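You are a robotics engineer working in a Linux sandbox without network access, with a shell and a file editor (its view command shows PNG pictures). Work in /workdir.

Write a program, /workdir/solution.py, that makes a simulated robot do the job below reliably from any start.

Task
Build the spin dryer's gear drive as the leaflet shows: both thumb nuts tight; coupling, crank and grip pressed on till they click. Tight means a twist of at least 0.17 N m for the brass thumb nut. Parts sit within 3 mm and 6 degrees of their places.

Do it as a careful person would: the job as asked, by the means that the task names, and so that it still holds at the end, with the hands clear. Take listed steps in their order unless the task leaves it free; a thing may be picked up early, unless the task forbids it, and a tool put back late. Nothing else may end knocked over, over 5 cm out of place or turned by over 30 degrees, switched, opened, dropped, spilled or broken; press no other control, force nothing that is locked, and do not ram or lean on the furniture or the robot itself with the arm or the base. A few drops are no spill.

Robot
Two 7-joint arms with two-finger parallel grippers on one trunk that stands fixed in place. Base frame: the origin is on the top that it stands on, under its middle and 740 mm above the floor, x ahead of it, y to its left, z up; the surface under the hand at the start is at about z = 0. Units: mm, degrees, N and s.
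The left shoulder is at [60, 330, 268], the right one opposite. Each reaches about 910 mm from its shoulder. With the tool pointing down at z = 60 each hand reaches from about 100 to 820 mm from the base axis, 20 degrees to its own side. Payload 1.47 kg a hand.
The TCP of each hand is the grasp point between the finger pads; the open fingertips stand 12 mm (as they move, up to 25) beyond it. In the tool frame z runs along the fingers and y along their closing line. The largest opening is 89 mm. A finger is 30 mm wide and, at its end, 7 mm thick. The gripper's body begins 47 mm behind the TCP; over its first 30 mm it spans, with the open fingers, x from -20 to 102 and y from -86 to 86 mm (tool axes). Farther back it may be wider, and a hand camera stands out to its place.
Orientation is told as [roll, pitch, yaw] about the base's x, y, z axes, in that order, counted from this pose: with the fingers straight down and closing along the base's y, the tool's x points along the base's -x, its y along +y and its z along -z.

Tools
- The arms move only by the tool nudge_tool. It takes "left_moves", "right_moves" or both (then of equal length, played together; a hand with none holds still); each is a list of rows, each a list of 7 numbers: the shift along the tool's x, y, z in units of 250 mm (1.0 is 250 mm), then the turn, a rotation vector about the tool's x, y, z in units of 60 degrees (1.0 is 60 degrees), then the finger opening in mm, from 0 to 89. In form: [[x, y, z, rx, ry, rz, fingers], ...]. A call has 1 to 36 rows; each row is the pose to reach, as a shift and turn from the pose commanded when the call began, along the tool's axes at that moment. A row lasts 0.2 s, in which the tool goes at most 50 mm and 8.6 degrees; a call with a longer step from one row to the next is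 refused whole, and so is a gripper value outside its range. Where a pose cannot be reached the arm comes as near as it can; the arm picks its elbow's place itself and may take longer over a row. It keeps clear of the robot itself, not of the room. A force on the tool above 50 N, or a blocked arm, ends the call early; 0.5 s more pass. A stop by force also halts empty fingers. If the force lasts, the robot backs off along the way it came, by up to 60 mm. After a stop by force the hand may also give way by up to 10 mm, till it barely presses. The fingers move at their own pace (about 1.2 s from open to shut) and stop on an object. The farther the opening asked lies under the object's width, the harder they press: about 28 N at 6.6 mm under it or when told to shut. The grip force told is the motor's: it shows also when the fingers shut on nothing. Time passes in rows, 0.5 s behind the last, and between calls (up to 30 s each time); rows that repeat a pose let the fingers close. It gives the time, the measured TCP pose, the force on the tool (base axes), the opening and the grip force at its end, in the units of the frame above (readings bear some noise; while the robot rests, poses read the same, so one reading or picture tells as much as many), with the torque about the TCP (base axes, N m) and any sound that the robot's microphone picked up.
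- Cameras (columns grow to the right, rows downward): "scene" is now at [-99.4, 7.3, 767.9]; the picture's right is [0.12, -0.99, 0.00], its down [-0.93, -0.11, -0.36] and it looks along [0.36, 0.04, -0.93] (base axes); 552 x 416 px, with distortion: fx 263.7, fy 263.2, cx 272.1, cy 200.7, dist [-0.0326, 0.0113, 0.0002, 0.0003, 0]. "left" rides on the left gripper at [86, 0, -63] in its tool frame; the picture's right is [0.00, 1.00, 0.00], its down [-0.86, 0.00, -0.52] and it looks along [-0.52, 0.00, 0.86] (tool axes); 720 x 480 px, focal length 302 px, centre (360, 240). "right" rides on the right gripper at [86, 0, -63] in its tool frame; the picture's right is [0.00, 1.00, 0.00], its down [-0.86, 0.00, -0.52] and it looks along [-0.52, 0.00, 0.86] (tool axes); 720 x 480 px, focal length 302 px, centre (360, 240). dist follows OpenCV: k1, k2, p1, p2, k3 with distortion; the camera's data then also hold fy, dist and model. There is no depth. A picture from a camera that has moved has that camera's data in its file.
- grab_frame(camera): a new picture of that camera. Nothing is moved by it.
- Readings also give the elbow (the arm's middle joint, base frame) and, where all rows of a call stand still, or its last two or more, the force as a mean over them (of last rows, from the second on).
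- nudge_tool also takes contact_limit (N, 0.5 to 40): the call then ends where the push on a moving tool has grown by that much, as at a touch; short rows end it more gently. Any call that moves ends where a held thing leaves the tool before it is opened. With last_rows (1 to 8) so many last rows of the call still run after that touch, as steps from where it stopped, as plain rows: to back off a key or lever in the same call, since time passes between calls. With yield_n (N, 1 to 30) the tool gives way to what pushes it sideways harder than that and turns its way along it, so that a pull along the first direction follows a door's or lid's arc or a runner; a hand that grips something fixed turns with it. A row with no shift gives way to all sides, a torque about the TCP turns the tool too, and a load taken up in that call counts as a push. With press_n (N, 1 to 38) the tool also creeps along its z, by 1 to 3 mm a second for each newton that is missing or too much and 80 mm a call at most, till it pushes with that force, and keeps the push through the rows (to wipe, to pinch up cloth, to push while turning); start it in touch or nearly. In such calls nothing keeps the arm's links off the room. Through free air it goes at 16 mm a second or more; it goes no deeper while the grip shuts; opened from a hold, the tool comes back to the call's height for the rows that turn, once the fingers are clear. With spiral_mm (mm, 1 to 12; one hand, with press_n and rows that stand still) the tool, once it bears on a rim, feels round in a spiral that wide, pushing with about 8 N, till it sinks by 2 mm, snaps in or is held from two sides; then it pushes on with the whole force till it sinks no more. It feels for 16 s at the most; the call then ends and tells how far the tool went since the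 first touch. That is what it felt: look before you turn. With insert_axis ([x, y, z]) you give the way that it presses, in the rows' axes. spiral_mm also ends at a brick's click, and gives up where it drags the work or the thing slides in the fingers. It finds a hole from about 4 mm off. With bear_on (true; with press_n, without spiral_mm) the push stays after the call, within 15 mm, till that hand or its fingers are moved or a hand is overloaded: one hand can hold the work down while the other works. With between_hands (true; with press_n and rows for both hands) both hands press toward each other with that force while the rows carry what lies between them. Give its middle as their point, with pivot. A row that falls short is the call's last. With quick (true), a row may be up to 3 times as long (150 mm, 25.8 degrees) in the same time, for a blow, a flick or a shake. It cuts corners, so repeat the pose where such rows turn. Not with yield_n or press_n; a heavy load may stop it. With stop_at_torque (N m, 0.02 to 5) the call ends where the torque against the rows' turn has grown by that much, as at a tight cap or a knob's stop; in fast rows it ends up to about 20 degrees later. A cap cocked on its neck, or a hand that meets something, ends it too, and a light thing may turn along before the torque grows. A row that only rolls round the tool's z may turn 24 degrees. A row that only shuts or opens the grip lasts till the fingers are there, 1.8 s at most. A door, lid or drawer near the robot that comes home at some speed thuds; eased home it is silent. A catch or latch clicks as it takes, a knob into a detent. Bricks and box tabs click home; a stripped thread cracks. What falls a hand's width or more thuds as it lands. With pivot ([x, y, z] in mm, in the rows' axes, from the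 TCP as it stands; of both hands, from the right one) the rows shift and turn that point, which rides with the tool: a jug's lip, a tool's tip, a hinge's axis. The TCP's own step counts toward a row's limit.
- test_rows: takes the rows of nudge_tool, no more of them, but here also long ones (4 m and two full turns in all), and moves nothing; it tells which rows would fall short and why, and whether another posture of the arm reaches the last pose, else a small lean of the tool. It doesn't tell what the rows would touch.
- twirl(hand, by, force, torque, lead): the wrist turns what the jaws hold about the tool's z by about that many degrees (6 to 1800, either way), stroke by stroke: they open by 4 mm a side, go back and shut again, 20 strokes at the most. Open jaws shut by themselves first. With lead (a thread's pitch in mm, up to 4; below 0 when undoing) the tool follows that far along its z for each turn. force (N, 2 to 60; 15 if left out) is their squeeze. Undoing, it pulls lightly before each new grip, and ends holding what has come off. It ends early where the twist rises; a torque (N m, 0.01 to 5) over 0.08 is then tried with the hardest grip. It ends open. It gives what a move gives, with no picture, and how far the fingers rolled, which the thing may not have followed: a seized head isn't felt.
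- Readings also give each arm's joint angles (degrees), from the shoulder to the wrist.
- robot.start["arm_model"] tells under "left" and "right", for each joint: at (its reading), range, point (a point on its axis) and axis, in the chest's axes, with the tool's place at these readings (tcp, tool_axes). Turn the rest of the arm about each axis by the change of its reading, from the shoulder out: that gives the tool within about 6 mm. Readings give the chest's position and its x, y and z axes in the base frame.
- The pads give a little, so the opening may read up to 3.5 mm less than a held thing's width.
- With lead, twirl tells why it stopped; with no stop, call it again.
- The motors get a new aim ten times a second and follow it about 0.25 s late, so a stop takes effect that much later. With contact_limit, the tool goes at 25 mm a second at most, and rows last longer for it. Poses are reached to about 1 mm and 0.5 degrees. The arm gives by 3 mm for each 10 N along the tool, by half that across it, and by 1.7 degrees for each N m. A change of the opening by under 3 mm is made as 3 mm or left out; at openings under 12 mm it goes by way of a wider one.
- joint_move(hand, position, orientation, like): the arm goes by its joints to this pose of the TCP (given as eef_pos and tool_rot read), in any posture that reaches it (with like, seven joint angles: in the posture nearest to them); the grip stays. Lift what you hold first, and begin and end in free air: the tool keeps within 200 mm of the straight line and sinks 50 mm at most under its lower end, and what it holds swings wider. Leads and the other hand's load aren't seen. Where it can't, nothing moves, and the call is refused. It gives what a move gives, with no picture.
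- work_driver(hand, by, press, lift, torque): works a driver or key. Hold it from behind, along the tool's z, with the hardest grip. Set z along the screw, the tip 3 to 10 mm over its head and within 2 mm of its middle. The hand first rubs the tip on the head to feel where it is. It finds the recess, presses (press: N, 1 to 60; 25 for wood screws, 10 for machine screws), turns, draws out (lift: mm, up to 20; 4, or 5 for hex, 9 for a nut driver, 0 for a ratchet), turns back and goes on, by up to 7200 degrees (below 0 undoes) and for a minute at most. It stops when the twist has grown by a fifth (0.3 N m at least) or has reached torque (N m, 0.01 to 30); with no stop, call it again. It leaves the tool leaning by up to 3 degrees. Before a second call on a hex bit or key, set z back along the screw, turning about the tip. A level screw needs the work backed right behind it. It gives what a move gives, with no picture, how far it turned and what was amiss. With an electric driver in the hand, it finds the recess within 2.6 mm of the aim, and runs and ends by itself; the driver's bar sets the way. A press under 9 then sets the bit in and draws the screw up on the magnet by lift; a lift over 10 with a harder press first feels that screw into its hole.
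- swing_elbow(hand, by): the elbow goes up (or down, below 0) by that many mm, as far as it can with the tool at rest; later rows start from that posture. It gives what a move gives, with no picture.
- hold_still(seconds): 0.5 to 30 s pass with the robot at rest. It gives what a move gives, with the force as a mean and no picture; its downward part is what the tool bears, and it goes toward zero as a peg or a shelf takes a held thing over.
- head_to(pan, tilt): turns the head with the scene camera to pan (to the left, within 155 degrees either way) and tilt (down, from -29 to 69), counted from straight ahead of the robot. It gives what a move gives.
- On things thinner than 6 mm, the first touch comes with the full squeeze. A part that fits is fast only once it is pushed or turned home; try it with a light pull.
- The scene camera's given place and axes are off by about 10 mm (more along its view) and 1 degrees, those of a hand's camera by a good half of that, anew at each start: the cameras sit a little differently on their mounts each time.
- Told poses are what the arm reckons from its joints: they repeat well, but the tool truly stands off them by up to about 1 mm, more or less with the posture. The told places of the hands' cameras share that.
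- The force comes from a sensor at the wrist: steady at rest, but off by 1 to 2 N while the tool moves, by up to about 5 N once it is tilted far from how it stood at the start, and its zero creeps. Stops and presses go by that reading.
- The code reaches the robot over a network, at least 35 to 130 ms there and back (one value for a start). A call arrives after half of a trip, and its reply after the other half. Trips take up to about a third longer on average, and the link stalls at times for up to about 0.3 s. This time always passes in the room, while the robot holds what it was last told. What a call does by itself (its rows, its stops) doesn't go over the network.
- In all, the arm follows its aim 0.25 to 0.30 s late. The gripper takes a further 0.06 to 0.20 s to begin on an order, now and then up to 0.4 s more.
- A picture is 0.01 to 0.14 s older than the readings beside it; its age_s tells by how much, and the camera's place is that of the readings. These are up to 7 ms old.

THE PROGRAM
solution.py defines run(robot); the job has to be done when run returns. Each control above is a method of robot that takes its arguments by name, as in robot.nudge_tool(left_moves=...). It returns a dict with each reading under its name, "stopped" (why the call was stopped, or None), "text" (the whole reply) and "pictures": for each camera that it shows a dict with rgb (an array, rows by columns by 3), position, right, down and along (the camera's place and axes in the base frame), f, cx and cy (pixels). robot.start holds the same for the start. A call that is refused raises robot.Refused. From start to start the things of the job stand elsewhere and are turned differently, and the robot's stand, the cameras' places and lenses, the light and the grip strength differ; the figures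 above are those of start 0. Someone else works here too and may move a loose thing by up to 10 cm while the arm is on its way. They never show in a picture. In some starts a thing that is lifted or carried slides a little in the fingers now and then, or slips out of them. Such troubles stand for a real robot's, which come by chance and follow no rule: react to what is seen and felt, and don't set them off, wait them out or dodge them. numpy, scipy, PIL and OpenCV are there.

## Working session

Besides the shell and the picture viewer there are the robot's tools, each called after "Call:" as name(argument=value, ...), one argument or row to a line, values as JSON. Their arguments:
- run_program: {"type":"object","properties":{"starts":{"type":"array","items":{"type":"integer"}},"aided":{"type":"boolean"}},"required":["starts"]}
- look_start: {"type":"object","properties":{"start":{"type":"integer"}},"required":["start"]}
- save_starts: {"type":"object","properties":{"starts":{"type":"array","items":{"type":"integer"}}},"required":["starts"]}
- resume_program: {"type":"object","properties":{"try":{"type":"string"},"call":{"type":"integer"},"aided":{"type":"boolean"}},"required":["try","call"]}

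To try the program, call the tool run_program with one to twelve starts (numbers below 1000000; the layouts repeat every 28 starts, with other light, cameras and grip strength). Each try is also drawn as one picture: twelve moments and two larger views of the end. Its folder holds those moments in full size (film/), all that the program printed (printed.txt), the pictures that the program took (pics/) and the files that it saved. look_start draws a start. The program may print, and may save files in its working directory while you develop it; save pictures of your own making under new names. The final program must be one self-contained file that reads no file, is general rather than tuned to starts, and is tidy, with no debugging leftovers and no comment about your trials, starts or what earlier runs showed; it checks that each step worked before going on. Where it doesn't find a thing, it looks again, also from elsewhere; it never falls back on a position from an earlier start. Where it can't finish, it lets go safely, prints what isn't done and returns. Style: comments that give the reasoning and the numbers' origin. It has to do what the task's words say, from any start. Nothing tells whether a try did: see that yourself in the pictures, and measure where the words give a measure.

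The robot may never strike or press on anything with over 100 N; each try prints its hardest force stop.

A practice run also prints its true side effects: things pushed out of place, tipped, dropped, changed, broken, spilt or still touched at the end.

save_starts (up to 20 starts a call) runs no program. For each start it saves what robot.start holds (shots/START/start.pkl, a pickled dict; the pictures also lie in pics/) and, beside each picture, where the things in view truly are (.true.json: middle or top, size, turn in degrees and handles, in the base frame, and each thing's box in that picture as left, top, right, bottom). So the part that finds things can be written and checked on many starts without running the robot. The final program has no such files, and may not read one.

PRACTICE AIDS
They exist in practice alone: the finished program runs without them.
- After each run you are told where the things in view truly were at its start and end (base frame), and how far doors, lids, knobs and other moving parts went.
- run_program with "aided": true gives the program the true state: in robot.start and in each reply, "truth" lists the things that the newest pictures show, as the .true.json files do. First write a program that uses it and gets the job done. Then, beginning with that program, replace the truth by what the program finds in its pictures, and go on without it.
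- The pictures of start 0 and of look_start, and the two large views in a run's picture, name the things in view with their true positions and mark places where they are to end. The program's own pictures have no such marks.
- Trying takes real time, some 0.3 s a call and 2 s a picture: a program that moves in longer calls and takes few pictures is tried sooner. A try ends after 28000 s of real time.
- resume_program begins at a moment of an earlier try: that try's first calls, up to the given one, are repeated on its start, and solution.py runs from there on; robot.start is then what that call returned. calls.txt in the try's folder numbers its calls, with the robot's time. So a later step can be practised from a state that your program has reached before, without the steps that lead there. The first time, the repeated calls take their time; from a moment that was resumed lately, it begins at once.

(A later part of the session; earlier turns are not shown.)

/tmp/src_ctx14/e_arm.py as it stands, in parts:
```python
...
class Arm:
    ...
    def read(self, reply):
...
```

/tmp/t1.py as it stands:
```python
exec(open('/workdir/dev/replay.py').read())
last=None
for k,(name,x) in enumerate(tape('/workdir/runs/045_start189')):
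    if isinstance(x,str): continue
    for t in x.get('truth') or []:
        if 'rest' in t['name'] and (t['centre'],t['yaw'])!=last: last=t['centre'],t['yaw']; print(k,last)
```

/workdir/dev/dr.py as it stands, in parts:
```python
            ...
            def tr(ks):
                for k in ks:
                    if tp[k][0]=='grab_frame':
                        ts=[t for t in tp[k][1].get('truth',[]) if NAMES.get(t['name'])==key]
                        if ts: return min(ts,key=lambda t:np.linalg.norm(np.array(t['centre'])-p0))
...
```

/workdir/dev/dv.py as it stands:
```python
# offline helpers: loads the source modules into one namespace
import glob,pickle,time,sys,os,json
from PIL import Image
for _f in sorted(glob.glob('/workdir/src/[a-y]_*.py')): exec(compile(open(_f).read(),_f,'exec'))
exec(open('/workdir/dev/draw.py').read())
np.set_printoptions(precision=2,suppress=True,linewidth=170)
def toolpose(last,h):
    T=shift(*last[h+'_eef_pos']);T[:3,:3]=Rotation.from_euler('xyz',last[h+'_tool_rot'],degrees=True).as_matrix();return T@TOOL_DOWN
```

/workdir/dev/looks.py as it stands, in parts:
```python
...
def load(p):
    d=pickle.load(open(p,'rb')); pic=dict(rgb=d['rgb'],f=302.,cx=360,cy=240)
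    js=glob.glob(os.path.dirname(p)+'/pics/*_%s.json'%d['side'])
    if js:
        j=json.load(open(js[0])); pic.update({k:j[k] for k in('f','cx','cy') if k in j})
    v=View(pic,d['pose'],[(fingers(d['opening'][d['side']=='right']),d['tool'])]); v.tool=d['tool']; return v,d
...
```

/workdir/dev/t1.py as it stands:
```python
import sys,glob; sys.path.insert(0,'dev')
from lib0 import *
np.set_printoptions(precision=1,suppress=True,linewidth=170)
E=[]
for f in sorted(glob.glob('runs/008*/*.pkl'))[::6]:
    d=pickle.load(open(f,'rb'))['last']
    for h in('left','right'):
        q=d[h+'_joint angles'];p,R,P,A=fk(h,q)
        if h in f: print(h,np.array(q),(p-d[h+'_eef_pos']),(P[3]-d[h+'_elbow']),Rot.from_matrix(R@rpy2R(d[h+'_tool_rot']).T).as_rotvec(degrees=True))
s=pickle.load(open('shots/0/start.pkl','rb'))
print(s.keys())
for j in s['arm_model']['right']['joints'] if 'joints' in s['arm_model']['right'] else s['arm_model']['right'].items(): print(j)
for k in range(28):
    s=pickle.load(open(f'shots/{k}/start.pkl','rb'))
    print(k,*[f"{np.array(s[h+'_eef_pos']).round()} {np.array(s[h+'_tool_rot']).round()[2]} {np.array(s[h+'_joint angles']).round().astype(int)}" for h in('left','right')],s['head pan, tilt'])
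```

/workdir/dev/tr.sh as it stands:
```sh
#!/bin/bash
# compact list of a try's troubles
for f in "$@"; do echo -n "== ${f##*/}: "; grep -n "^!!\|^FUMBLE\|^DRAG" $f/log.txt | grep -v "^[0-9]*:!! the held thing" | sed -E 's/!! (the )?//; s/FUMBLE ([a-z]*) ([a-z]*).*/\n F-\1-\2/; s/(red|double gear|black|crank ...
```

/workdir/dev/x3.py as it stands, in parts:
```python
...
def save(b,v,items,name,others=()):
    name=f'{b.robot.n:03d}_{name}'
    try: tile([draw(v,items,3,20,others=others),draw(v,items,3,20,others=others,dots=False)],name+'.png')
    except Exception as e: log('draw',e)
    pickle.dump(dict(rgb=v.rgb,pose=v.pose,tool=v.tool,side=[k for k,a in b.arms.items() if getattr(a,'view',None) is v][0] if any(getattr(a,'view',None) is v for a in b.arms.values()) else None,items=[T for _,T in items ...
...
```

Call:
run_program(
  starts=[142,143,144,145,146,147,148,149,150,151,152,153],
  aided=true,
)

```text
start 142: the program ran to its end; ended at 1316 s after 636 calls; force stops 0; side effects: none; picture: runs/047_start142/film.png
truly, at the start (base frame, mm): white double gear middle [398.0, -92.0, 16.0], turned 24.0 degrees; black spacer middle [399.0, -8.0, 7.0], turned -98.0 degrees; yellow crank gear middle [235.0, 43.0, 31.0], turned 91.0 degrees; silver bridge plate middle [289.0, -434.0, 18.0], turned -93.0 degrees; brass thumb nut middle [360.0, -279.0, 7.0], turned 177.0 degrees; brass thumb nut middle [332.0, -189.0, 7.0], turned 67.0 degrees; green coupling middle [211.0, -325.0, 8.0], turned -1.0 degrees; grey crank middle [96.0, -83.0, 11.0], turned -78.0 degrees; black crank grip middle [170.0, -147.0, 11.0], turned 3.0 degrees; bridge rest middle [289.0, -436.0, 7.0], turned -93.0 degrees; yellow spares bin middle [241.0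, -744.0, 35.0], turned -102.0 degrees; yellow spares bin middle [461.0, -752.0, 35.0], turned -96.0 degrees; gear drive leaflet middle [576.0, -123.0, 133.0], turned -96.0 degrees
truly, at the end (base frame, mm): red pinion middle [250.0, -210.0, 40.0], turned -30.0 degrees; white double gear middle [255.0, -177.0, 28.0], turned 111.0 degrees; yellow crank gear middle [259.0, -140.0, 54.0], turned -157.0 degrees; silver bridge plate middle [256.0, -170.0, 48.0], turned -97.0 degrees; brass thumb nut middle [266.0, -83.0, 58.0], turned -133.0 degrees; brass thumb nut middle [244.0, -258.0, 58.0], turned 168.0 degrees; green coupling middle [250.0, -210.0, 67.0], turned -174.0 degrees; grey crank middle [263.0, -108.0, 92.0], turned -97.0 degrees; black crank grip middle [267.0, -76.0, 103.0], turned -129.0 degrees; gear drive leaflet middle [576.0, -123.0, 133.0], turned -96.0 degrees; yellow spares bin middle [594.0, 340.0, 35.0], turned -99.0 degrees; yellow spares bin middle [377.0, 378.0, 35.0], turned -94.0 degrees; bridge rest middle [231.0, -446.0, 7.0], turned -48.0 degrees
done: 10 troubles 3 cpu 192

start 143: the program ran to its end; ended at 1195 s after 617 calls; force stops 0; side effects: none; picture: runs/047_start143/film.png
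truly, at the start (base frame, mm): red pinion middle [104.0, -87.0, 28.0], turned -59.0 degrees; white double gear middle [179.0, 375.0, 16.0], turned -85.0 degrees; black spacer middle [170.0, 32.0, 7.0], turned 162.0 degrees; yellow crank gear middle [173.0, 263.0, 31.0], turned 106.0 degrees; silver bridge plate middle [310.0, -170.0, 18.0], turned -73.0 degrees; brass thumb nut middle [347.0, 98.0, 7.0], turned 168.0 degrees; brass thumb nut middle [245.0, -263.0, 7.0], turned 166.0 degrees; green coupling middle [116.0, 6.0, 8.0], turned 25.0 degrees; grey crank middle [187.0, -111.0, 11.0], turned -50.0 degrees; black crank grip middle [314.0, -323.0, 11.0], turned -93.0 degrees; gear drive leaflet middle [550.0, 77.0, 133.0], turned -76.0 degrees; yellow spares bin middle [592.0, -455.0, 35.0], turned -81.0 degrees; yellow spares bin middle [377.0, -507.0, 35.0], turned -87.0 degrees; bridge rest middle [311.0, -173.0, 7.0], turned -73.0 degrees
truly, at the end (base frame, mm): red pinion middle [241.0, 9.0, 40.0], turned -52.0 degrees; white double gear middle [236.0, 42.0, 28.0], turned -23.0 degrees; yellow crank gear middle [231.0, 78.0, 54.0], turned -140.0 degrees; silver bridge plate middle [235.0, 48.0, 48.0], turned -82.0 degrees; brass thumb nut middle [222.0, 135.0, 58.0], turned 26.0 degrees; brass thumb nut middle [248.0, -39.0, 58.0], turned -51.0 degrees; green coupling middle [241.0, 9.0, 68.0], turned -8.0 degrees; grey crank middle [225.0, 109.0, 93.0], turned -80.0 degrees; black crank grip middle [220.0, 140.0, 104.0], turned -153.0 degrees; gear drive leaflet middle [550.0, 77.0, 133.0], turned -76.0 degrees; bridge rest middle [311.0, -173.0, 7.0], turned -73.0 degrees; yellow spares bin middle [203.0, 610.0, 35.0], turned -79.0 degrees
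done: 10 troubles 1 cpu 143

start 144: the program ran to its end; ended at 1079 s after 553 calls; force stops 0; side effects: none; picture: runs/047_start144/film.png
truly, at the start (base frame, mm): red pinion middle [446.0, 369.0, 28.0], turned 42.0 degrees; white double gear middle [231.0, 366.0, 16.0], turned 25.0 degrees; black spacer middle [290.0, 500.0, 7.0], turned 34.0 degrees; yellow crank gear middle [400.0, 487.0, 31.0], turned -23.0 degrees; silver bridge plate middle [463.0, -4.0, 18.0], turned -60.0 degrees; brass thumb nut middle [238.0, 120.0, 7.0], turned 34.0 degrees; brass thumb nut middle [214.0, -64.0, 7.0], turned 106.0 degrees; green coupling middle [389.0, 166.0, 8.0], turned 68.0 degrees; grey crank middle [206.0, 218.0, 11.0], turned 7.0 degrees; black crank grip middle [87.0, -112.0, 11.0], turned -95.0 degrees; bridge rest middle [464.0, -6.0, 7.0], turned -60.0 degrees; gear drive leaflet middle [640.0, 313.0, 133.0], turned -87.0 degrees; yellow spares bin middle [425.0, 812.0, 35.0], turned -93.0 degrees
truly, at the end (base frame, mm): red pinion middle [318.0, 220.0, 40.0], turned -135.0 degrees; white double gear middle [321.0, 253.0, 28.0], turned -45.0 degrees; yellow crank gear middle [324.0, 290.0, 54.0], turned 29.0 degrees; silver bridge plate middle [321.0, 259.0, 48.0], turned -96.0 degrees; brass thumb nut middle [330.0, 347.0, 59.0], turned -169.0 degrees; brass thumb nut middle [313.0, 172.0, 58.0], turned 155.0 degrees; green coupling middle [318.0, 220.0, 67.0], turned 174.0 degrees; grey crank middle [328.0, 320.0, 93.0], turned -96.0 degrees; black crank grip middle [332.0, 352.0, 104.0], turned 131.0 degrees; gear drive leaflet middle [640.0, 313.0, 133.0], turned -87.0 degrees; bridge rest middle [464.0, -7.0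, 7.0], turned -60.0 degrees
done: 10 troubles 7 cpu 163

start 145: the program ran to its end; ended at 2016 s after 1022 calls; force stops 0; side effects: none; picture: runs/047_start145/film.png
truly, at the start (base frame, mm): red pinion middle [438.0, -415.0, 28.0], turned -49.0 degrees; white double gear middle [300.0, -89.0, 16.0], turned -114.0 degrees; black spacer middle [146.0, -248.0, 7.0], turned 68.0 degrees; yellow crank gear middle [150.0, -18.0, 31.0], turned 109.0 degrees; silver bridge plate middle [354.0, -552.0, 18.0], turned -95.0 degrees; brass thumb nut middle [440.0, -124.0, 7.0], turned -138.0 degrees; brass thumb nut middle [259.0, -549.0, 7.0], turned 97.0 degrees; green coupling middle [257.0, -440.0, 8.0], turned 117.0 degrees; grey crank middle [277.0, -191.0, 11.0], turned 1.0 degrees; black crank grip middle [389.0, -366.0, 11.0], turned 173.0 degrees; bridge rest middle [354.0, -554.0, 7.0], turned -95.0 degrees; gear drive leaflet middle [617.0, -417.0, 133.0], turned -96.0 degrees
truly, at the end (base frame, mm): white double gear middle [321.0, -307.0, 28.0], turned 25.0 degrees; yellow crank gear middle [321.0, -270.0, 54.0], turned -150.0 degrees; silver bridge plate middle [321.0, -301.0, 48.0], turned -90.0 degrees; brass thumb nut middle [321.0, -213.0, 58.0], turned -165.0 degrees; brass thumb nut middle [321.0, -389.0, 58.0], turned -124.0 degrees; green coupling middle [321.0, -341.0, 68.0], turned 44.0 degrees; grey crank middle [321.0, -239.0, 92.0], turned -90.0 degrees; black crank grip middle [321.0, -206.0, 103.0], turned 29.0 degrees; yellow spares bin middle [588.0, 251.0, 35.0], turned -92.0 degrees; gear drive leaflet middle [617.0, -417.0, 133.0], turned -96.0 degrees; yellow spares bin middle [368.0, 259.0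, 35.0], turned -87.0 degrees; bridge rest middle [354.0, -554.0, 7.0], turned -95.0 degrees
done: 10 troubles 19 cpu 342

start 146: the program ran to its end; ended at 1139 s after 562 calls; force stops 0; side effects: none; picture: runs/047_start146/film.png
truly, at the start (base frame, mm): red pinion middle [395.0, -112.0, 28.0], turned 104.0 degrees; white double gear middle [28.0, -88.0, 16.0], turned 80.0 degrees; black spacer middle [77.0, 112.0, 7.0], turned 45.0 degrees; yellow crank gear middle [274.0, 232.0, 31.0], turned 157.0 degrees; silver bridge plate middle [352.0, -272.0, 18.0], turned -98.0 degrees; brass thumb nut middle [236.0, -315.0, 7.0], turned 0.0 degrees; brass thumb nut middle [489.0, -273.0, 7.0], turned 137.0 degrees; green coupling middle [206.0, -76.0, 8.0], turned -167.0 degrees; grey crank middle [386.0, -3.0, 11.0], turned -166.0 degrees; black crank grip middle [142.0, -230.0, 11.0], turned -10.0 degrees; gear drive leaflet middle [561.0, 28.0, 133.0], turned -71.0 degrees; bridge rest middle [352.0, -274.0, 7.0], turned -98.0 degrees; yellow spares bin middle [483.0, -601.0, 35.0], turned -82.0 degrees; yellow spares bin middle [692.0, -530.0, 35.0], turned -76.0 degrees
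truly, at the end (base frame, mm): white double gear middle [294.0, -67.0, 28.0], turned 116.0 degrees; yellow crank gear middle [284.0, -31.0, 54.0], turned 101.0 degrees; silver bridge plate middle [291.0, -61.0, 48.0], turned -77.0 degrees; brass thumb nut middle [271.0, 25.0, 58.0], turned 167.0 degrees; brass thumb nut middle [312.0, -146.0, 58.0], turned -98.0 degrees; green coupling middle [301.0, -99.0, 67.0], turned -10.0 degrees; grey crank middle [277.0, -1.0, 93.0], turned -79.0 degrees; black crank grip middle [271.0, 30.0, 104.0], turned -35.0 degrees; gear drive leaflet middle [561.0, 28.0, 133.0], turned -71.0 degrees; bridge rest middle [352.0, -274.0, 7.0], turned -98.0 degrees; yellow spares bin middle [426.0, 537.0, 35.0], turned -79.0 degrees
done: 10 troubles 2 cpu 124

start 147: the program ran to its end; ended at 1078 s after 565 calls; force stops 0; side effects: none; picture: runs/047_start147/film.png
truly, at the start (base frame, mm): red pinion middle [453.0, -376.0, 28.0], turned 99.0 degrees; white double gear middle [187.0, -297.0, 16.0], turned 117.0 degrees; black spacer middle [256.0, -160.0, 7.0], turned 86.0 degrees; yellow crank gear middle [332.0, -124.0, 31.0], turned 112.0 degrees; silver bridge plate middle [352.0, -523.0, 18.0], turned -81.0 degrees; brass thumb nut middle [440.0, -297.0, 7.0], turned 103.0 degrees; brass thumb nut middle [227.0, -487.0, 7.0], turned -173.0 degrees; green coupling middle [387.0, -653.0, 8.0], turned -91.0 degrees; grey crank middle [217.0, -414.0, 11.0], turned 173.0 degrees; black crank grip middle [128.0, -476.0, 11.0], turned 50.0 degrees; yellow spares bin middle [323.0, 260.0, 35.0], turned -83.0 degrees
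truly, at the end (base frame, mm): red pinion middle [316.0, -342.0, 40.0], turned 142.0 degrees; white double gear middle [314.0, -309.0, 28.0], turned 6.0 degrees; yellow crank gear middle [311.0, -271.0, 54.0], turned 95.0 degrees; silver bridge plate middle [313.0, -301.0, 48.0], turned -86.0 degrees; brass thumb nut middle [320.0, -390.0, 58.0], turned 138.0 degrees; brass thumb nut middle [307.0, -214.0, 58.0], turned -9.0 degrees; green coupling middle [316.0, -342.0, 68.0], turned 122.0 degrees; grey crank middle [308.0, -240.0, 92.0], turned -85.0 degrees; black crank grip middle [305.0, -207.0, 103.0], turned 95.0 degrees; gear drive leaflet middle [605.0, -403.0, 133.0], turned -90.0 degrees; bridge rest middle [353.0, -525.0, 7.0], turned -81.0 degrees; yellow spares bin middle [543.0, 266.0, 35.0], turned -88.0 degrees
done: 10 troubles 2 cpu 121

start 148: the program ran to its end; ended at 1013 s after 517 calls; force stops 0; side effects: none; picture: runs/047_start148/film.png
truly, at the start (base frame, mm): red pinion middle [315.0, -53.0, 28.0], turned 169.0 degrees; white double gear middle [163.0, -172.0, 16.0], turned -6.0 degrees; black spacer middle [259.0, -133.0, 7.0], turned -90.0 degrees; yellow crank gear middle [209.0, -9.0, 31.0], turned 87.0 degrees; silver bridge plate middle [425.0, -512.0, 18.0], turned -79.0 degrees; brass thumb nut middle [438.0, -217.0, 7.0], turned 67.0 degrees; brass thumb nut middle [220.0, -275.0, 7.0], turned -42.0 degrees; green coupling middle [504.0, -490.0, 8.0], turned -13.0 degrees; black crank grip middle [259.0, -337.0, 11.0], turned 123.0 degrees; bridge rest middle [426.0, -514.0, 7.0], turned -79.0 degrees; gear drive leaflet middle [645.0, -299.0, 133.0], turned -84.0 degrees
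truly, at the end (base frame, mm): red pinion middle [340.0, -310.0, 40.0], turned -53.0 degrees; white double gear middle [333.0, -278.0, 28.0], turned 105.0 degrees; black spacer middle [326.0, -242.0, 17.0], turned -49.0 degrees; yellow crank gear middle [326.0, -242.0, 54.0], turned -139.0 degrees; silver bridge plate middle [332.0, -272.0, 48.0], turned -79.0 degrees; brass thumb nut middle [315.0, -185.0, 58.0], turned 7.0 degrees; brass thumb nut middle [349.0, -358.0, 58.0], turned -140.0 degrees; green coupling middle [340.0, -310.0, 68.0], turned 167.0 degrees; grey crank middle [321.0, -212.0, 93.0], turned -80.0 degrees; black crank grip middle [315.0, -180.0, 105.0], turned 19.0 degrees; yellow spares bin middle [490.0, 321.0, 35.0], turned -81.0 degrees; gear drive leaflet middle [645.0, -299.0, 133.0], turned -84.0 degrees; yellow spares bin middle [273.0, 288.0, 35.0], turned -76.0 degrees; bridge rest middle [426.0, -514.0, 7.0], turned -79.0 degrees
done: 10 troubles 1 cpu 113

start 149: the program ran to its end; ended at 1174 s after 605 calls; force stops 0; side effects: none; picture: runs/047_start149/film.png
truly, at the start (base frame, mm): red pinion middle [262.0, -372.0, 28.0], turned -16.0 degrees; white double gear middle [154.0, -92.0, 16.0], turned -147.0 degrees; black spacer middle [399.0, -270.0, 7.0], turned 6.0 degrees; yellow crank gear middle [321.0, -51.0, 31.0], turned -40.0 degrees; silver bridge plate middle [345.0, -508.0, 18.0], turned -83.0 degrees; brass thumb nut middle [218.0, -322.0, 7.0], turned 52.0 degrees; brass thumb nut middle [251.0, -552.0, 7.0], turned 134.0 degrees; green coupling middle [370.0, -656.0, 8.0], turned 66.0 degrees; grey crank middle [188.0, -406.0, 11.0], turned -138.0 degrees; black crank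 grip middle [398.0, -346.0, 11.0], turned 108.0 degrees; gear drive leaflet middle [599.0, -296.0, 133.0], turned -74.0 degrees
truly, at the end (base frame, mm): white double gear middle [304.0, -278.0, 28.0], turned -77.0 degrees; yellow crank gear middle [300.0, -240.0, 54.0], turned -25.0 degrees; silver bridge plate middle [303.0, -271.0, 48.0], turned -85.0 degrees; brass thumb nut middle [312.0, -359.0, 58.0], turned -20.0 degrees; brass thumb nut middle [294.0, -184.0, 59.0], turned 112.0 degrees; green coupling middle [307.0, -311.0, 68.0], turned -52.0 degrees; grey crank middle [297.0, -209.0, 92.0], turned -85.0 degrees; black crank grip middle [294.0, -176.0, 103.0], turned -23.0 degrees; gear drive leaflet middle [599.0, -296.0, 133.0], turned -74.0 degrees; bridge rest middle [345.0, -511.0, 7.0], turned -83.0 degrees
done: 10 troubles 0 cpu 126

start 150: the program ran to its end; ended at 1166 s after 576 calls; force stops 0; side effects: none; picture: runs/047_start150/film.png
truly, at the start (base frame, mm): red pinion middle [210.0, 269.0, 28.0], turned -87.0 degrees; white double gear middle [345.0, 128.0, 16.0], turned -82.0 degrees; black spacer middle [218.0, -164.0, 7.0], turned -145.0 degrees; yellow crank gear middle [202.0, 201.0, 31.0], turned 18.0 degrees; silver bridge plate middle [252.0, -290.0, 18.0], turned -96.0 degrees; brass thumb nut middle [391.0, -108.0, 7.0], turned 70.0 degrees; brass thumb nut middle [138.0, 116.0, 7.0], turned 87.0 degrees; green coupling middle [164.0, -370.0, 8.0], turned 168.0 degrees; grey crank middle [59.0, -114.0, 11.0], turned -26.0 degrees; black crank grip middle [152.0, 60.0, 11.0], turned -115.0 degrees; gear drive leaflet middle [545.0, -105.0, 133.0], turned -104.0 degrees; bridge rest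 middle [252.0, -292.0, 7.0], turned -96.0 degrees; yellow spares bin middle [431.0, -597.0, 35.0], turned -97.0 degrees
truly, at the end (base frame, mm): white double gear middle [229.0, -20.0, 28.0], turned 120.0 degrees; yellow crank gear middle [234.0, 17.0, 54.0], turned 141.0 degrees; silver bridge plate middle [230.0, -14.0, 48.0], turned -98.0 degrees; brass thumb nut middle [242.0, 74.0, 58.0], turned -9.0 degrees; brass thumb nut middle [218.0, -100.0, 58.0], turned -19.0 degrees; green coupling middle [224.0, -53.0, 67.0], turned 96.0 degrees; grey crank middle [238.0, 47.0, 93.0], turned -99.0 degrees; black crank grip middle [243.0, 78.0, 105.0], turned 120.0 degrees; gear drive leaflet middle [545.0, -105.0, 133.0], turned -104.0 degrees; bridge rest middle [252.0, -293.0, 7.0], turned -96.0 degrees
done: 10 troubles 0 cpu 125

start 151: the program ran to its end; ended at 1816 s after 898 calls; force stops 0; side effects: none; picture: runs/047_start151/film.png
truly, at the start (base frame, mm): red pinion middle [382.0, -377.0, 28.0], turned -57.0 degrees; white double gear middle [175.0, -173.0, 16.0], turned -175.0 degrees; black spacer middle [273.0, -127.0, 7.0], turned -138.0 degrees; yellow crank gear middle [334.0, -28.0, 31.0], turned 134.0 degrees; silver bridge plate middle [316.0, -519.0, 18.0], turned -87.0 degrees; brass thumb nut middle [384.0, -218.0, 7.0], turned -153.0 degrees; brass thumb nut middle [190.0, -393.0, 7.0], turned 21.0 degrees; green coupling middle [205.0, -546.0, 8.0], turned 32.0 degrees; grey crank middle [30.0, -546.0, 11.0], turned 47.0 degrees; black crank grip middle [417.0, -299.0, 11.0], turned -118.0 degrees; gear drive leaflet middle [590.0, -194.0, 133.0], turned -95.0 degrees
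truly, at the end (base frame, mm): white double gear middle [294.0, -277.0, 28.0], turned -109.0 degrees; yellow crank gear middle [291.0, -240.0, 54.0], turned -86.0 degrees; silver bridge plate middle [294.0, -270.0, 48.0], turned -85.0 degrees; brass thumb nut middle [286.0, -182.0, 59.0], turned -120.0 degrees; brass thumb nut middle [300.0, -358.0, 58.0], turned 99.0 degrees; green coupling middle [296.0, -310.0, 68.0], turned 31.0 degrees; grey crank middle [288.0, -209.0, 93.0], turned -86.0 degrees; black crank grip middle [286.0, -177.0, 104.0], turned 49.0 degrees; gear drive leaflet middle [590.0, -194.0, 133.0], turned -95.0 degrees; yellow spares bin middle [517.0, 300.0, 35.0], turned -87.0 degrees; bridge rest middle [316.0, -522.0, 7.0], turned -87.0 degrees
done: 10 troubles 14 cpu 340

start 152: the program ran to its end; ended at 1518 s after 746 calls; force stops 0; side effects: none; picture: runs/047_start152/film.png
truly, at the start (base frame, mm): red pinion middle [225.0, -163.0, 28.0], turned -145.0 degrees; white double gear middle [337.0, -106.0, 16.0], turned 156.0 degrees; black spacer middle [408.0, -216.0, 7.0], turned -13.0 degrees; yellow crank gear middle [212.0, -26.0, 31.0], turned -113.0 degrees; silver bridge plate middle [357.0, -493.0, 18.0], turned -88.0 degrees; brass thumb nut middle [184.0, -342.0, 7.0], turned -140.0 degrees; brass thumb nut middle [421.0, -266.0, 7.0], turned 1.0 degrees; green coupling middle [388.0, -351.0, 8.0], turned 143.0 degrees; black crank grip middle [152.0, -190.0, 11.0], turned 122.0 degrees; bridge rest middle [357.0, -496.0, 7.0], turned -88.0 degrees; gear drive leaflet middle [585.0, -284.0, 133.0], turned -98.0 degrees; yellow spares bin middle [431.0, 277.0, 35.0], turned -95.0 degrees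; yellow spares bin middle [647.0, 236.0, 35.0], turned -100.0 degrees
truly, at the end (base frame, mm): red pinion middle [294.0, -309.0, 40.0], turned -110.0 degrees; white double gear middle [300.0, -276.0, 28.0], turned -29.0 degrees; yellow crank gear middle [305.0, -240.0, 54.0], turned -39.0 degrees; silver bridge plate middle [300.0, -270.0, 48.0], turned -98.0 degrees; brass thumb nut middle [288.0, -357.0, 58.0], turned -124.0 degrees; brass thumb nut middle [313.0, -182.0, 58.0], turned 67.0 degrees; green coupling middle [294.0, -309.0, 67.0], turned 72.0 degrees; grey crank middle [309.0, -209.0, 93.0], turned -99.0 degrees; black crank grip middle [315.0, -178.0, 104.0], turned 121.0 degrees; bridge rest middle [359.0, -510.0, 7.0], turned -89.0 degrees; gear drive leaflet middle [585.0, -284.0, 133.0], turned -98.0 degrees
done: 10 troubles 7 cpu 251

start 153: the program ran to its end; ended at 1298 s after 671 calls; force stops 0; side effects: none; picture: runs/047_start153/film.png
truly, at the start (base frame, mm): red pinion middle [250.0, -37.0, 28.0], turned -111.0 degrees; white double gear middle [161.0, -28.0, 16.0], turned 156.0 degrees; black spacer middle [202.0, -117.0, 7.0], turned -12.0 degrees; yellow crank gear middle [187.0, -208.0, 31.0], turned -95.0 degrees; silver bridge plate middle [339.0, -507.0, 18.0], turned -112.0 degrees; brass thumb nut middle [32.0, -461.0, 7.0], turned 59.0 degrees; brass thumb nut middle [212.0, -461.0, 7.0], turned -89.0 degrees; green coupling middle [207.0, -298.0, 8.0], turned -171.0 degrees; grey crank middle [472.0, -517.0, 11.0], turned -177.0 degrees; black crank grip middle [142.0, -394.0, 11.0], turned -167.0 degrees; gear drive leaflet middle [586.0, -150.0, 133.0], turned -83.0 degrees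; yellow spares bin middle [356.0, -797.0, 35.0], turned -96.0 degrees
truly, at the end (base frame, mm): white double gear middle [302.0, -233.0, 28.0], turned -115.0 degrees; yellow crank gear middle [302.0, -196.0, 54.0], turned -91.0 degrees; silver bridge plate middle [302.0, -226.0, 48.0], turned -91.0 degrees; brass thumb nut middle [301.0, -315.0, 58.0], turned 17.0 degrees; brass thumb nut middle [303.0, -139.0, 58.0], turned 167.0 degrees; green coupling middle [301.0, -266.0, 67.0], turned 56.0 degrees; grey crank middle [303.0, -164.0, 92.0], turned -91.0 degrees; black crank grip middle [303.0, -132.0, 103.0], turned 149.0 degrees; gear drive leaflet middle [586.0, -150.0, 133.0], turned -83.0 degrees; yellow spares bin middle [577.0, 320.0, 35.0], turned -93.0 degrees; bridge rest middle [338.0, -509.0, 7.0], turned -112.0 degrees; yellow spares bin middle [357.0, 333.0, 35.0], turned -88.0 degrees
done: 10 troubles 1 cpu 153
```

```bash
cd /workdir; cat > dev/trs.sh <<'EOF'
#!/bin/bash
/workdir/dev/tr.sh "$@" | sed -E 's/[0-9]+:(left|right) (arm|hand) stop the held thing left the tool;//g; s/crank grip/grip/g' | cut -c1-600
EOF
chmod +x dev/trs.sh; dev/trs.sh runs/047*; sed -i 's/045_start189/047_start142/' /tmp/t1.py; python3 /tmp/t1.py; sed -n '/TAKE bridge/,/TAKE nut/p' runs/047_start142/log.txt | cut -c1-130 | head -42
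```

```text
== 047_start142: 231:bridge slipped;249:bridge gone;
== 047_start143: 638:grip otherwise;
== 047_start144: 117:white slipped;258:bridge slipped;274:bridge otherwise;399:nut gone;495:coupling slipped;
== 047_start145: 108:spacer slipped;115:there is no room to look from several sides;171:spacer gone;282:bridge slipped;299:bridge gone;316:bridge gone;333:bridge otherwise;384:nut slipped;818:grip gone;830:grip gone;847:grip gone;894:grip gone;955:grip gone;1007:grip gone;1063:not found: grip;1124:not found: grip;1139:grip otherwise;1154:grip slipped;
== 047_start146: 86:right arm finds no free way;182:yellow gone;
== 047_start147: 447:left hand stop the force on the tool changed by as much as was ask;565:grip otherwise;
== 047_start148: 566:grip otherwise;
== 047_start149: 
== 047_start150: 
== 047_start151: 156:yellow slipped;361:nut slipped;410:nut otherwise;420:nut gone;734:grip slipped;765:grip gone;817:grip gone;877:not found: grip;930:grip gone;951:grip gone;982:DRAG grip;983:no hand can get at the grip;1075:grip gone;
== 047_start152: 171:yellow slipped;292:bridge slipped;350:bridge slipped;379:bridge slipped;811:grip otherwise;
== 047_start153: 681:grip otherwise;
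0 ([289.0, -436.0, 7.0], -93.0)
172 ([231.0, -446.0, 7.0], -48.0)
TAKE bridge right [ 0.   0.  26.6] lean 0 rate 13.4 cpu 70
#158 nudge r1[0 0 0 0 0 0 48] | t322 259.8 -142.7 157.8 / 0.7 -0.6 109.9 F 0 -0.1 -0.1 Tz 0.0 w 47.6 0.1   
#159 joint hand=right | t326 319 -287.5 139.1 / -0.3 -0.4 -171.6 F -0.3 0.1 -0.1 Tz 0.01 w 47.6 0.0 q 9 -36 0 164 0 52 0  
#160 joint hand=right | t328 288.5 -433.2 120.8 / -0.1 0.2 -92.8 F 0 0 0 Tz 0.0 w 47.6 0.0 q -24 -37 0 168 0 49 -112  
#161 grab_ camera=right 
  seen bridge [ 288.4 -432.8   14. ] y-92.8 t0.0 d [ 0.2 -0. ] m0.89 TRUTH d[-0.6  1.2 -0.5] y-93.0 t0 z[14.0, 21.0]
#162 nudge r19[0.1 0 80.2 -0.1 -0.2 0 48] contact_limit=8 | t338 288.1 -433.3 40.7 / -0.1 0.1 -92.8 F 0.1 0.1 0.3 Tz 0.0 w 47.6 0.
#163 grab_ camera=right 
  seen bridge [ 288.5 -433.2   14. ] y-92.9 t0.0 d [ 0.1 -0.4] m0.76 TRUTH d[-0.5  0.8 -0.5] y-93.0 t0 z[14.0, 21.0]
#164 nudge r3[0.1 0.4 0.1 -0.1 -0.1 0.1 48] contact_limit=8 | t340 288.6 -432.5 40.4 / 0.2 -0.5 -92.8 F 0.1 0.2 0.2 Tz 0.01 w 47.6
#165 nudge r1[0 0 0 0 0 0 0] | t342 288.6 -432.5 40.4 / 0.2 -0.5 -92.8 F 0.4 0.2 0.1 Tz 0.02 w 31.9 27.9   
#166 grab_ camera=right 
#167 nudge r6[-0.1 0 -12 0 0 0 0] contact_limit=15 | t344 288.8 -432.7 52.6 / 0.3 -0.5 -92.8 F 0 -0.1 -1.2 Tz 0.0 w 31.9 27.9   
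#168 nudge r7[-0.3 0.2 -68.2 0 0 0 0] | t346 288.6 -432.6 120.3 / 0.3 -0.5 -92.8 F 0.1 0.2 -1.1 Tz 0.01 w 31.9 27.8   
  held [-0.   0.  26.6] m0.66 TRUTH d[  0.1   0.8 -79.5] y-93.0 t0 z[94.0, 101.0]
MOUNT bridge spin 0 rate 14.5
#169 joint hand=right | t347 298.6 -406.2 123.2 / 0.2 -0.5 -93.4 F 0.3 -0.2 -0.8 Tz 0.01 w 31.9 27.3 q -17 -38 -1 168 -1 50 -103  
#170 joint hand=right | t348 306.1 -379.9 126.2 / 0.2 -0.4 -93.9 F 0.1 -0.2 -1.2 Tz 0.01 w 31.9 27.4 q -13 -38 2 168 1 50 -98  
#171 joint hand=right | t349 310.1 -352.3 129.2 / 0.2 -0.5 -94.5 F 0.3 0.1 -1.1 Tz 0.01 w 31.9 28.1 q -4 -38 -1 167 -1 51 -89  
#172 joint hand=right | t350 311.2 -324.4 133.4 / 0.3 -0.7 -94.4 F 0.3 0 0 Tz 0.02 w 0.0 22.3 q 2 -39 0 167 -1 52 -83 STOP stopped
!! the right arm did not get there: stopped (right hand): the held thing left the tool; the commanded pose is now the measured one
!! the silver bridge plate slipped out of the fingers
CIRCLE [ 311. -324.  133.]
#173 joint hand=right | t352 311.3 -274.3 170.5 / 0.1 -0.1 -90.1 F 0.2 0 0.2 Tz 0.01 w 0.0 22.8 q 13 -41 -1 162 -1 60 -77  
#174 nudge r1[0 0 0 0 0 0 50] | t353 311.2 -274.4 170.2 / 0 -0.1 -90.1 F 0.2 0.2 -0.2 Tz 0.0 w 49.9 0.0   
#175 grab_ camera=right 
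#176 joint hand=right | t356 361.4 -324.6 170 / -0.1 -0.2 179.9 F 0.3 0.1 0 Tz 0.0 w 49.9 0.0 q 1 -30 0 154 0 55 1  
#177 grab_ camera=right 
#178 joint hand=right | t358 311.1 -374.5 169.6 / -0.1 0.1 90 F 0.5 0.1 -0.3 Tz 0.02 w 49.9 0.0 q -10 -42 0 162 0 60 80  
#179 grab_ camera=right 
  FREE bridge 0.68 [ 313.7 -327.5    0. ] y-96.6 t0.0 on base [147.2  79.6   0.1] y1.0 t0.0 TRUTH d[-1.3  0.5 -0.5] y-97.0 t0 z[0.
TAKE bridge right [ 0.   0.  26.6] lean 0 rate 11.1 cpu 96
#180 nudge r1[0 0 0 0 0 0 48] | t378 311.2 -374.4 169.6 / -0.1 0.1 90.1 F 0.5 0 -0.2 Tz 0.02 w 46.7 0.1   
#181 joint hand=right | t382 313.5 -327.7 106.3 / 0 0 -96.6 F 0.2 0.4 -0.3 Tz 0.01 w 46.7 0.0 q 2 -34 -1 169 -1 45 -82  
#182 grab_ camera=right 
  seen bridge [ 313.8 -327.3    0. ] y-96.9 t0.0 d [0.  0.2] m0.89 TRUTH d[-1.2  0.7 -0.5] y-97.0 t0 z[0.0, 7.0]
#183 nudge r18[0.4 0.2 79.7 0 0 0.3 48] contact_limit=8 | t392 313.9 -327.4 26.7 / 0 -0.1 -96.7 F 0.4 0.2 -0.2 Tz 0.02 w 46.7 0.1 
#184 grab_ camera=right 
  seen bridge None d [0. 0.] m0.12 TRUTH d[ 4.8 30.7 -0.5] y-97.0 t0 z[0.0, 7.0]
!! the silver bridge plate is not where it was
#185 nudge r8[-0.1 0 -79.6 0 0 0 48] | t395 313.7 -327.4 106.3 / 0 0 -96.7 F 0.2 0.3 -0.1 Tz -0.01 w 46.7 0.0   
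CIRCLE [ 314. -327.    0.]
```

```bash
cd /workdir && f(){ sed -n "$2p" runs/$1/log.txt | grep -v "^#" | grep -v "^  base\|^  insert\|^!! the black crank grip is not wh" | sed -E 's/on base \[[^]]*\] y[-0-9.]+ t[0-9.]+ //; s/found base\[[^]]*\]//; s/ +/ /g' | cut -c1-135; echo; }; f 047_start145 800,1150; f 047_start151 730,1100
```

```text
TAKE grip right [ 0. 19.5 18.7] lean 118 rate 13.3 cpu 226
 seen grip [ 406.1 -365.3 10.9] y-94.8 t90.0 d [1.7 3.3] m0.49 TRUTH d[ 0.2 0.3 -0.1] y85.0 t90 z[-2.0, 24.0]
 seen grip None d [0. 0.] m0.20 TRUTH d[ 0.2 0.3 -0.1] y85.0 t90 z[-2.0, 24.0]
SEARCH
 grip[ -54. -522.]t90
TAKE grip right [ 0. 19.2 41.6] lean 55 rate 25.6 cpu 229
 seen grip None d [0. 0.] m0.11 TRUTH d[-434.8 -175.9 -0. ] y85.0 t90 z[-2.0, 24.0]
SEARCH
 grip[ 333. -114.]t90
TAKE grip right [ 0. 19. 18.3] lean 111 rate 25.6 cpu 233
 seen grip None d [0. 0.] m0.05 TRUTH d[-54.9 230.7 -0.1] y85.0 t90 z[-2.0, 24.0]
SEARCH
 grip[ 287. -135.]t90
TAKE grip right [ 0. 19. 18.3] lean 111 rate 24.4 cpu 246
 seen grip None d [0. 0.] m0.09 TRUTH d[-93. 211.5 -0.1] y85.0 t90 z[-2.0, 24.0]
SEARCH
 grip[ 400. -372.]t90
TAKE grip right [ 0. 19. 18.3] lean 111 rate 4.8 cpu 258
 seen grip [ 406.5 -365.4 10.9] y-94.7 t90.0 d [6.6 6.6] m0.55 TRUTH d[ 0.7 0.2 -0.1] y85.0 t90 z[-2.0, 24.0]
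 seen grip None d [0. 0.] m0.19 TRUTH d[ 0.7 0.2 -0.1] y85.0 t90 z[-2.0, 24.0]
SEARCH
 grip[ 401. -370.]t90
TAKE grip right [ 0. 19.5 18.7] lean 118 rate 9.5 cpu 272
 seen grip [ 406.3 -365.1 10.9] y-94.7 t90.0 d [4.9 4.8] m0.51 TRUTH d[ 0.4 0.5 -0.1] y85.0 t90 z[-2.0, 24.0]
 seen grip None d [0. 0.] m0.15 TRUTH d[ 0.4 0.5 -0.1] y85.0 t90 z[-2.0, 24.0]
SEARCH
!! not found: black crank grip
SEARCH
!! not found: black crank grip
SEARCH
 grip[ 373. -363.]t90
TAKE grip right [ 0. 21.8 27.2] lean 83 rate 21.0 cpu 315
 seen grip [ 406.6 -365.2 10.9] y-94.3 t90.0 d [33.4 -2.6] m0.58 TRUTH d[ 0.7 0.2 -0.1] y85.0 t90 z[-2.0, 24.0]
!! the black crank grip lies otherwise than it seemed
TAKE grip right [ 0. 20.4 19.4] lean 104 rate 18.3 cpu 317
 seen grip [ 406.4 -364.9 10.9] y-94.8 t90.0 d [-0.2 0.3] m0.54 TRUTH d[ 0.5 0.6 -0.1] y85.0 t90 z[-2.0, 24.0]
 seen grip [ 406.1 -365.3 10.9] y-94.3 t90.0 d [-0.3 -0.3] m0.28 TRUTH d[ 0.2 0.1 -0.1] y85.0 t90 z[-2.0, 24.0]

!! the right arm did not get there: stopped (right hand): the held thing left the tool; the commanded pose is now the measured one
!! the black crank grip slipped out of the fingers
CIRCLE [ 396. -422. 146.]
 FREE grip 0.10 [ 341.7 -364.4 -8.9] y-36.2 t52.4 TRUTH d[-225. 74.6 -8.3] y169.0 t90 z[-5.0, 26.0] 3s
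CIRCLE [ 293. -270. -0.]
 FREE grip 0.17 [ 337.8 -305.3 12.4] y175.8 t92.5 TRUTH d[-230.6 137.5 0.6] y169.0 t90 z[-5.0, 26.0] 3s
SEARCH
 grip[ 242. -139.]t90
TAKE grip right [ 0. 19.2 41.6] lean 55 rate 25.7 cpu 175
 seen grip None d [0. 0.] m0.08 TRUTH d[-325.5 303.8 -0.1] y169.0 t90 z[-5.0, 26.0]
CIRCLE [ 242. -139. 11.]
 FREE grip 0.08 [ 61.1 -12.3 6.1] y-21.1 t34.1 TRUTH d[-506.3 401.1 10.8] y169.0 t90 z[-5.0, 26.0] 3s
CIRCLE [ 396. -422. 146.]
 FREE grip 0.13 [ 337.1 -368.5 13.8] y-18.6 t94.8 TRUTH d[-226. 74. 1.2] y169.0 t90 z[-5.0, 26.0] 2s
CIRCLE [ 293. -270. -0.]
 FREE grip 0.18 [ 313.2 -263.7 43.3] y-78.8 t137.7 TRUTH d[-257.9 148.3 18.3] y169.0 t90 z[-5.0, 26.0] 3s
TAKE grip right [ 6.6 18. 19. ] lean 90 rate 21.3 cpu 198
 seen grip [ 322.5 -160.8 10.9] y9.0 t90.0 d [-8.5 -5.4] m0.36 TRUTH d[-241.5 244.5 -0.1] y169.0 t90 z[-5.0, 26.0]
 seen grip None d [0. 0.] m0.12 TRUTH d[-241.5 244.5 -0.1] y169.0 t90 z[-5.0, 26.0]
SEARCH
!! not found: black crank grip
CIRCLE [ 322. -161. 11.]
 FREE grip 0.18 [ 347.1 -227.8 11. ] y152.0 t90.2 TRUTH d[-228.9 179.6 -0. ] y169.0 t90 z[-5.0, 26.0] 3s
CIRCLE [ 396. -422. 146.]
 FREE grip 0.01 [ 288. -177.8 80.3] y92.2 t5.7 TRUTH d[-279.1 248. 88.2] y169.0 t90 z[-5.0, 26.0] 1s
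CIRCLE [ 293. -270. -0.]
 FREE grip 0.18 [ 314.7 -263.1 37.8] y-37.3 t126.9 TRUTH d[-258.8 147.3 15.5] y169.0 t90 z[-5.0, 26.0] 3s
SEARCH
 grip[ 244. -171.]t90
TAKE grip right [ 0. 19.2 41.6] lean 55 rate 25.6 cpu 250
 seen grip None d [0. 0.] m0.07 TRUTH d[-329.4 271.1 -0.1] y169.0 t90 z[-5.0, 26.0]
CIRCLE [ 244. -171. 11.]
 FREE grip 0.10 [ 322.4 -229.2 34.4] y-141.4 t141.0 TRUTH d[-234.9 187.9 8.7] y169.0 t90 z[-5.0, 26.0] 4s
TAKE grip right [-6.6 18. 19. ] lean 90 rate 16.4 cpu 260
 seen grip None d [0. 0.] m0.12 TRUTH d[-208.6 209.1 -0.1] y169.0 t90 z[-5.0, 26.0]
CIRCLE [ 360. -234. 11.]
 FREE grip 0.30 [ 305.3 -272.2 48.6] y-3.3 t174.6 TRUTH d[-259.9 151.7 18.7] y169.0 t90 z[-5.0, 26.0] 3s
DRAG grip
!! no hand can get at the black crank grip
CIRCLE [ 396. -422. 146.]
 FREE grip 0.22 [ 311. -285.8 34.9] y154.2 t115.4 TRUTH d[-251.3 154.7 15.7] y169.0 t90 z[-5.0, 26.0] 3s
SEARCH
 grip[ 562. -443.]t90
TAKE grip right [ 0. 19. 4.8] lean 111 rate 7.7 cpu 320
 seen grip [ 563.8 -442.2 11. ] y168.6 t90.0 d [1.7 0.6] m0.59 TRUTH d[ 0.6 0.3 -0. ] y169.0 t90 z[-5.0, 26.0]
 seen grip [ 563.1 -444.3 11. ] y168.8 t90.0 d [-0.7 -2.1] m0.38 TRUTH d[-0.2 -1.7 -0. ] y169.0 t90 z[-5.0, 26.0]
 held [11.2 0. 15.1] m0.31 TRUTH d[ 2.2 12.2 -78.1] y169.0 t89 z[74.0, 105.0]
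SETDOWN grip right
 load [10.7 -0. 13.4] [0. 2.9 0. ] m0.52 TRUTH d[ 2.4 -1.3 1.1] y-107.0 t89 z[17.0, 48.0]
TAKE grip right [-0.1 19.2 41.6] lean 55 rate 23.1 cpu 325
 seen grip [356.6 -59.5 10.9] y-108.5 t90.0 d [-3.4 0.5] m0.65 TRUTH d[-1.3 0.5 -0.1] y-107.0 t90 z[-5.0, 26.0]
 seen grip [356. -60. 10.9] y-109.9 t90.0 d [-0.6 -0.5] m0.51 TRUTH d[-1.8 0.4 -0.1] y-107.0 t90 z[-5.0, 26.0]
 held [-23.3 -0.7 39.7] m0.55 TRUTH d[ 20.4 -7.5 -73.1] y-108.0 t90 z[69.0, 100.0]
SETDOWN grip right
 load [-23.5 -0.6 39.9] [-0. -0. 0.] m0.52 TRUTH d[-0.6 0.9 1.3] y106.0 t2 z[19.0, 57.0]
TAKE grip right [ 0. 0. 40.5] lean 0 rate 20.4 cpu 329
 seen grip [360.2 30. 0. ] y70.1 t0.0 d [ 0.2 -0. ] m0.86 TRUTH d[ 0.2 1. -0.1] y106.0 t0 z[0.0, 38.0]
 seen grip None d [0. 0.] m0.06 TRUTH d[ 42.2 -62. -0.1] y106.0 t0 z[0.0, 38.0]
CIRCLE [360. 30. 0.]
 FREE grip 0.85 [317.4 92.2 0. ] y-0.9 t0.0 TRUTH d[-0.6 0.2 -0.1] y106.0 t0 z[0.0, 38.0] 3s
TAKE grip right [ 0. 0. 40.5] lean 0 rate 22.1 cpu 336
 seen grip [317.7 92. 0. ] y-1.9 t0.0 d [ 0.4 -0.1] m0.84 TRUTH d[-0.3 0. -0.1] y106.0 t0 z[0.0, 38.0]
 seen grip [317.6 91.8 0. ] y-7.0 t0.0 d [-0.1 -0.2] m0.67 TRUTH d[-0.4 -0.2 -0.1] y106.0 t0 z[0.0, 38.0]
 held [-0.9 0.1 40.7] m0.66 TRUTH d[ -0.2 0.5 -80. ] y106.0 t0 z[80.0, 118.0]
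MOUNT grip spin 210 rate 22.6
```

```bash
cd /workdir && ls runs/047_start145 | grep "grip_seen.pkl" | tr '\n' ' '; cat > /tmp/t5.py <<'EOF'
exec(open('/workdir/dev/dv.py').read())
ps=sorted(glob.glob('/workdir/runs/047_start145/*_grip_seen.pkl'),key=lambda p:int(p.split('/')[-1].split('_')[0]))
im=[pickle.load(open(ps[k],'rb'))['rgb'] for k in (0,1,3,8)]
Image.fromarray(np.vstack([np.hstack(im[:2]),np.hstack(im[2:])])).save('/workdir/dev/v.png')
EOF
python3 /tmp/t5.py
```

```text
627_grip_seen.pkl 629_grip_seen.pkl 636_grip_seen.pkl 648_grip_seen.pkl 690_grip_seen.pkl 743_grip_seen.pkl 745_grip_seen.pkl 789_grip_seen.pkl 791_grip_seen.pkl 914_grip_seen.pkl 918_grip_seen.pkl 920_grip_seen.pkl 935_grip_seen.pkl 937_grip_seen.pkl 956_grip_seen.pkl 958_grip_seen.pkl 982_grip_seen.pkl 984_grip_seen.pkl 
```

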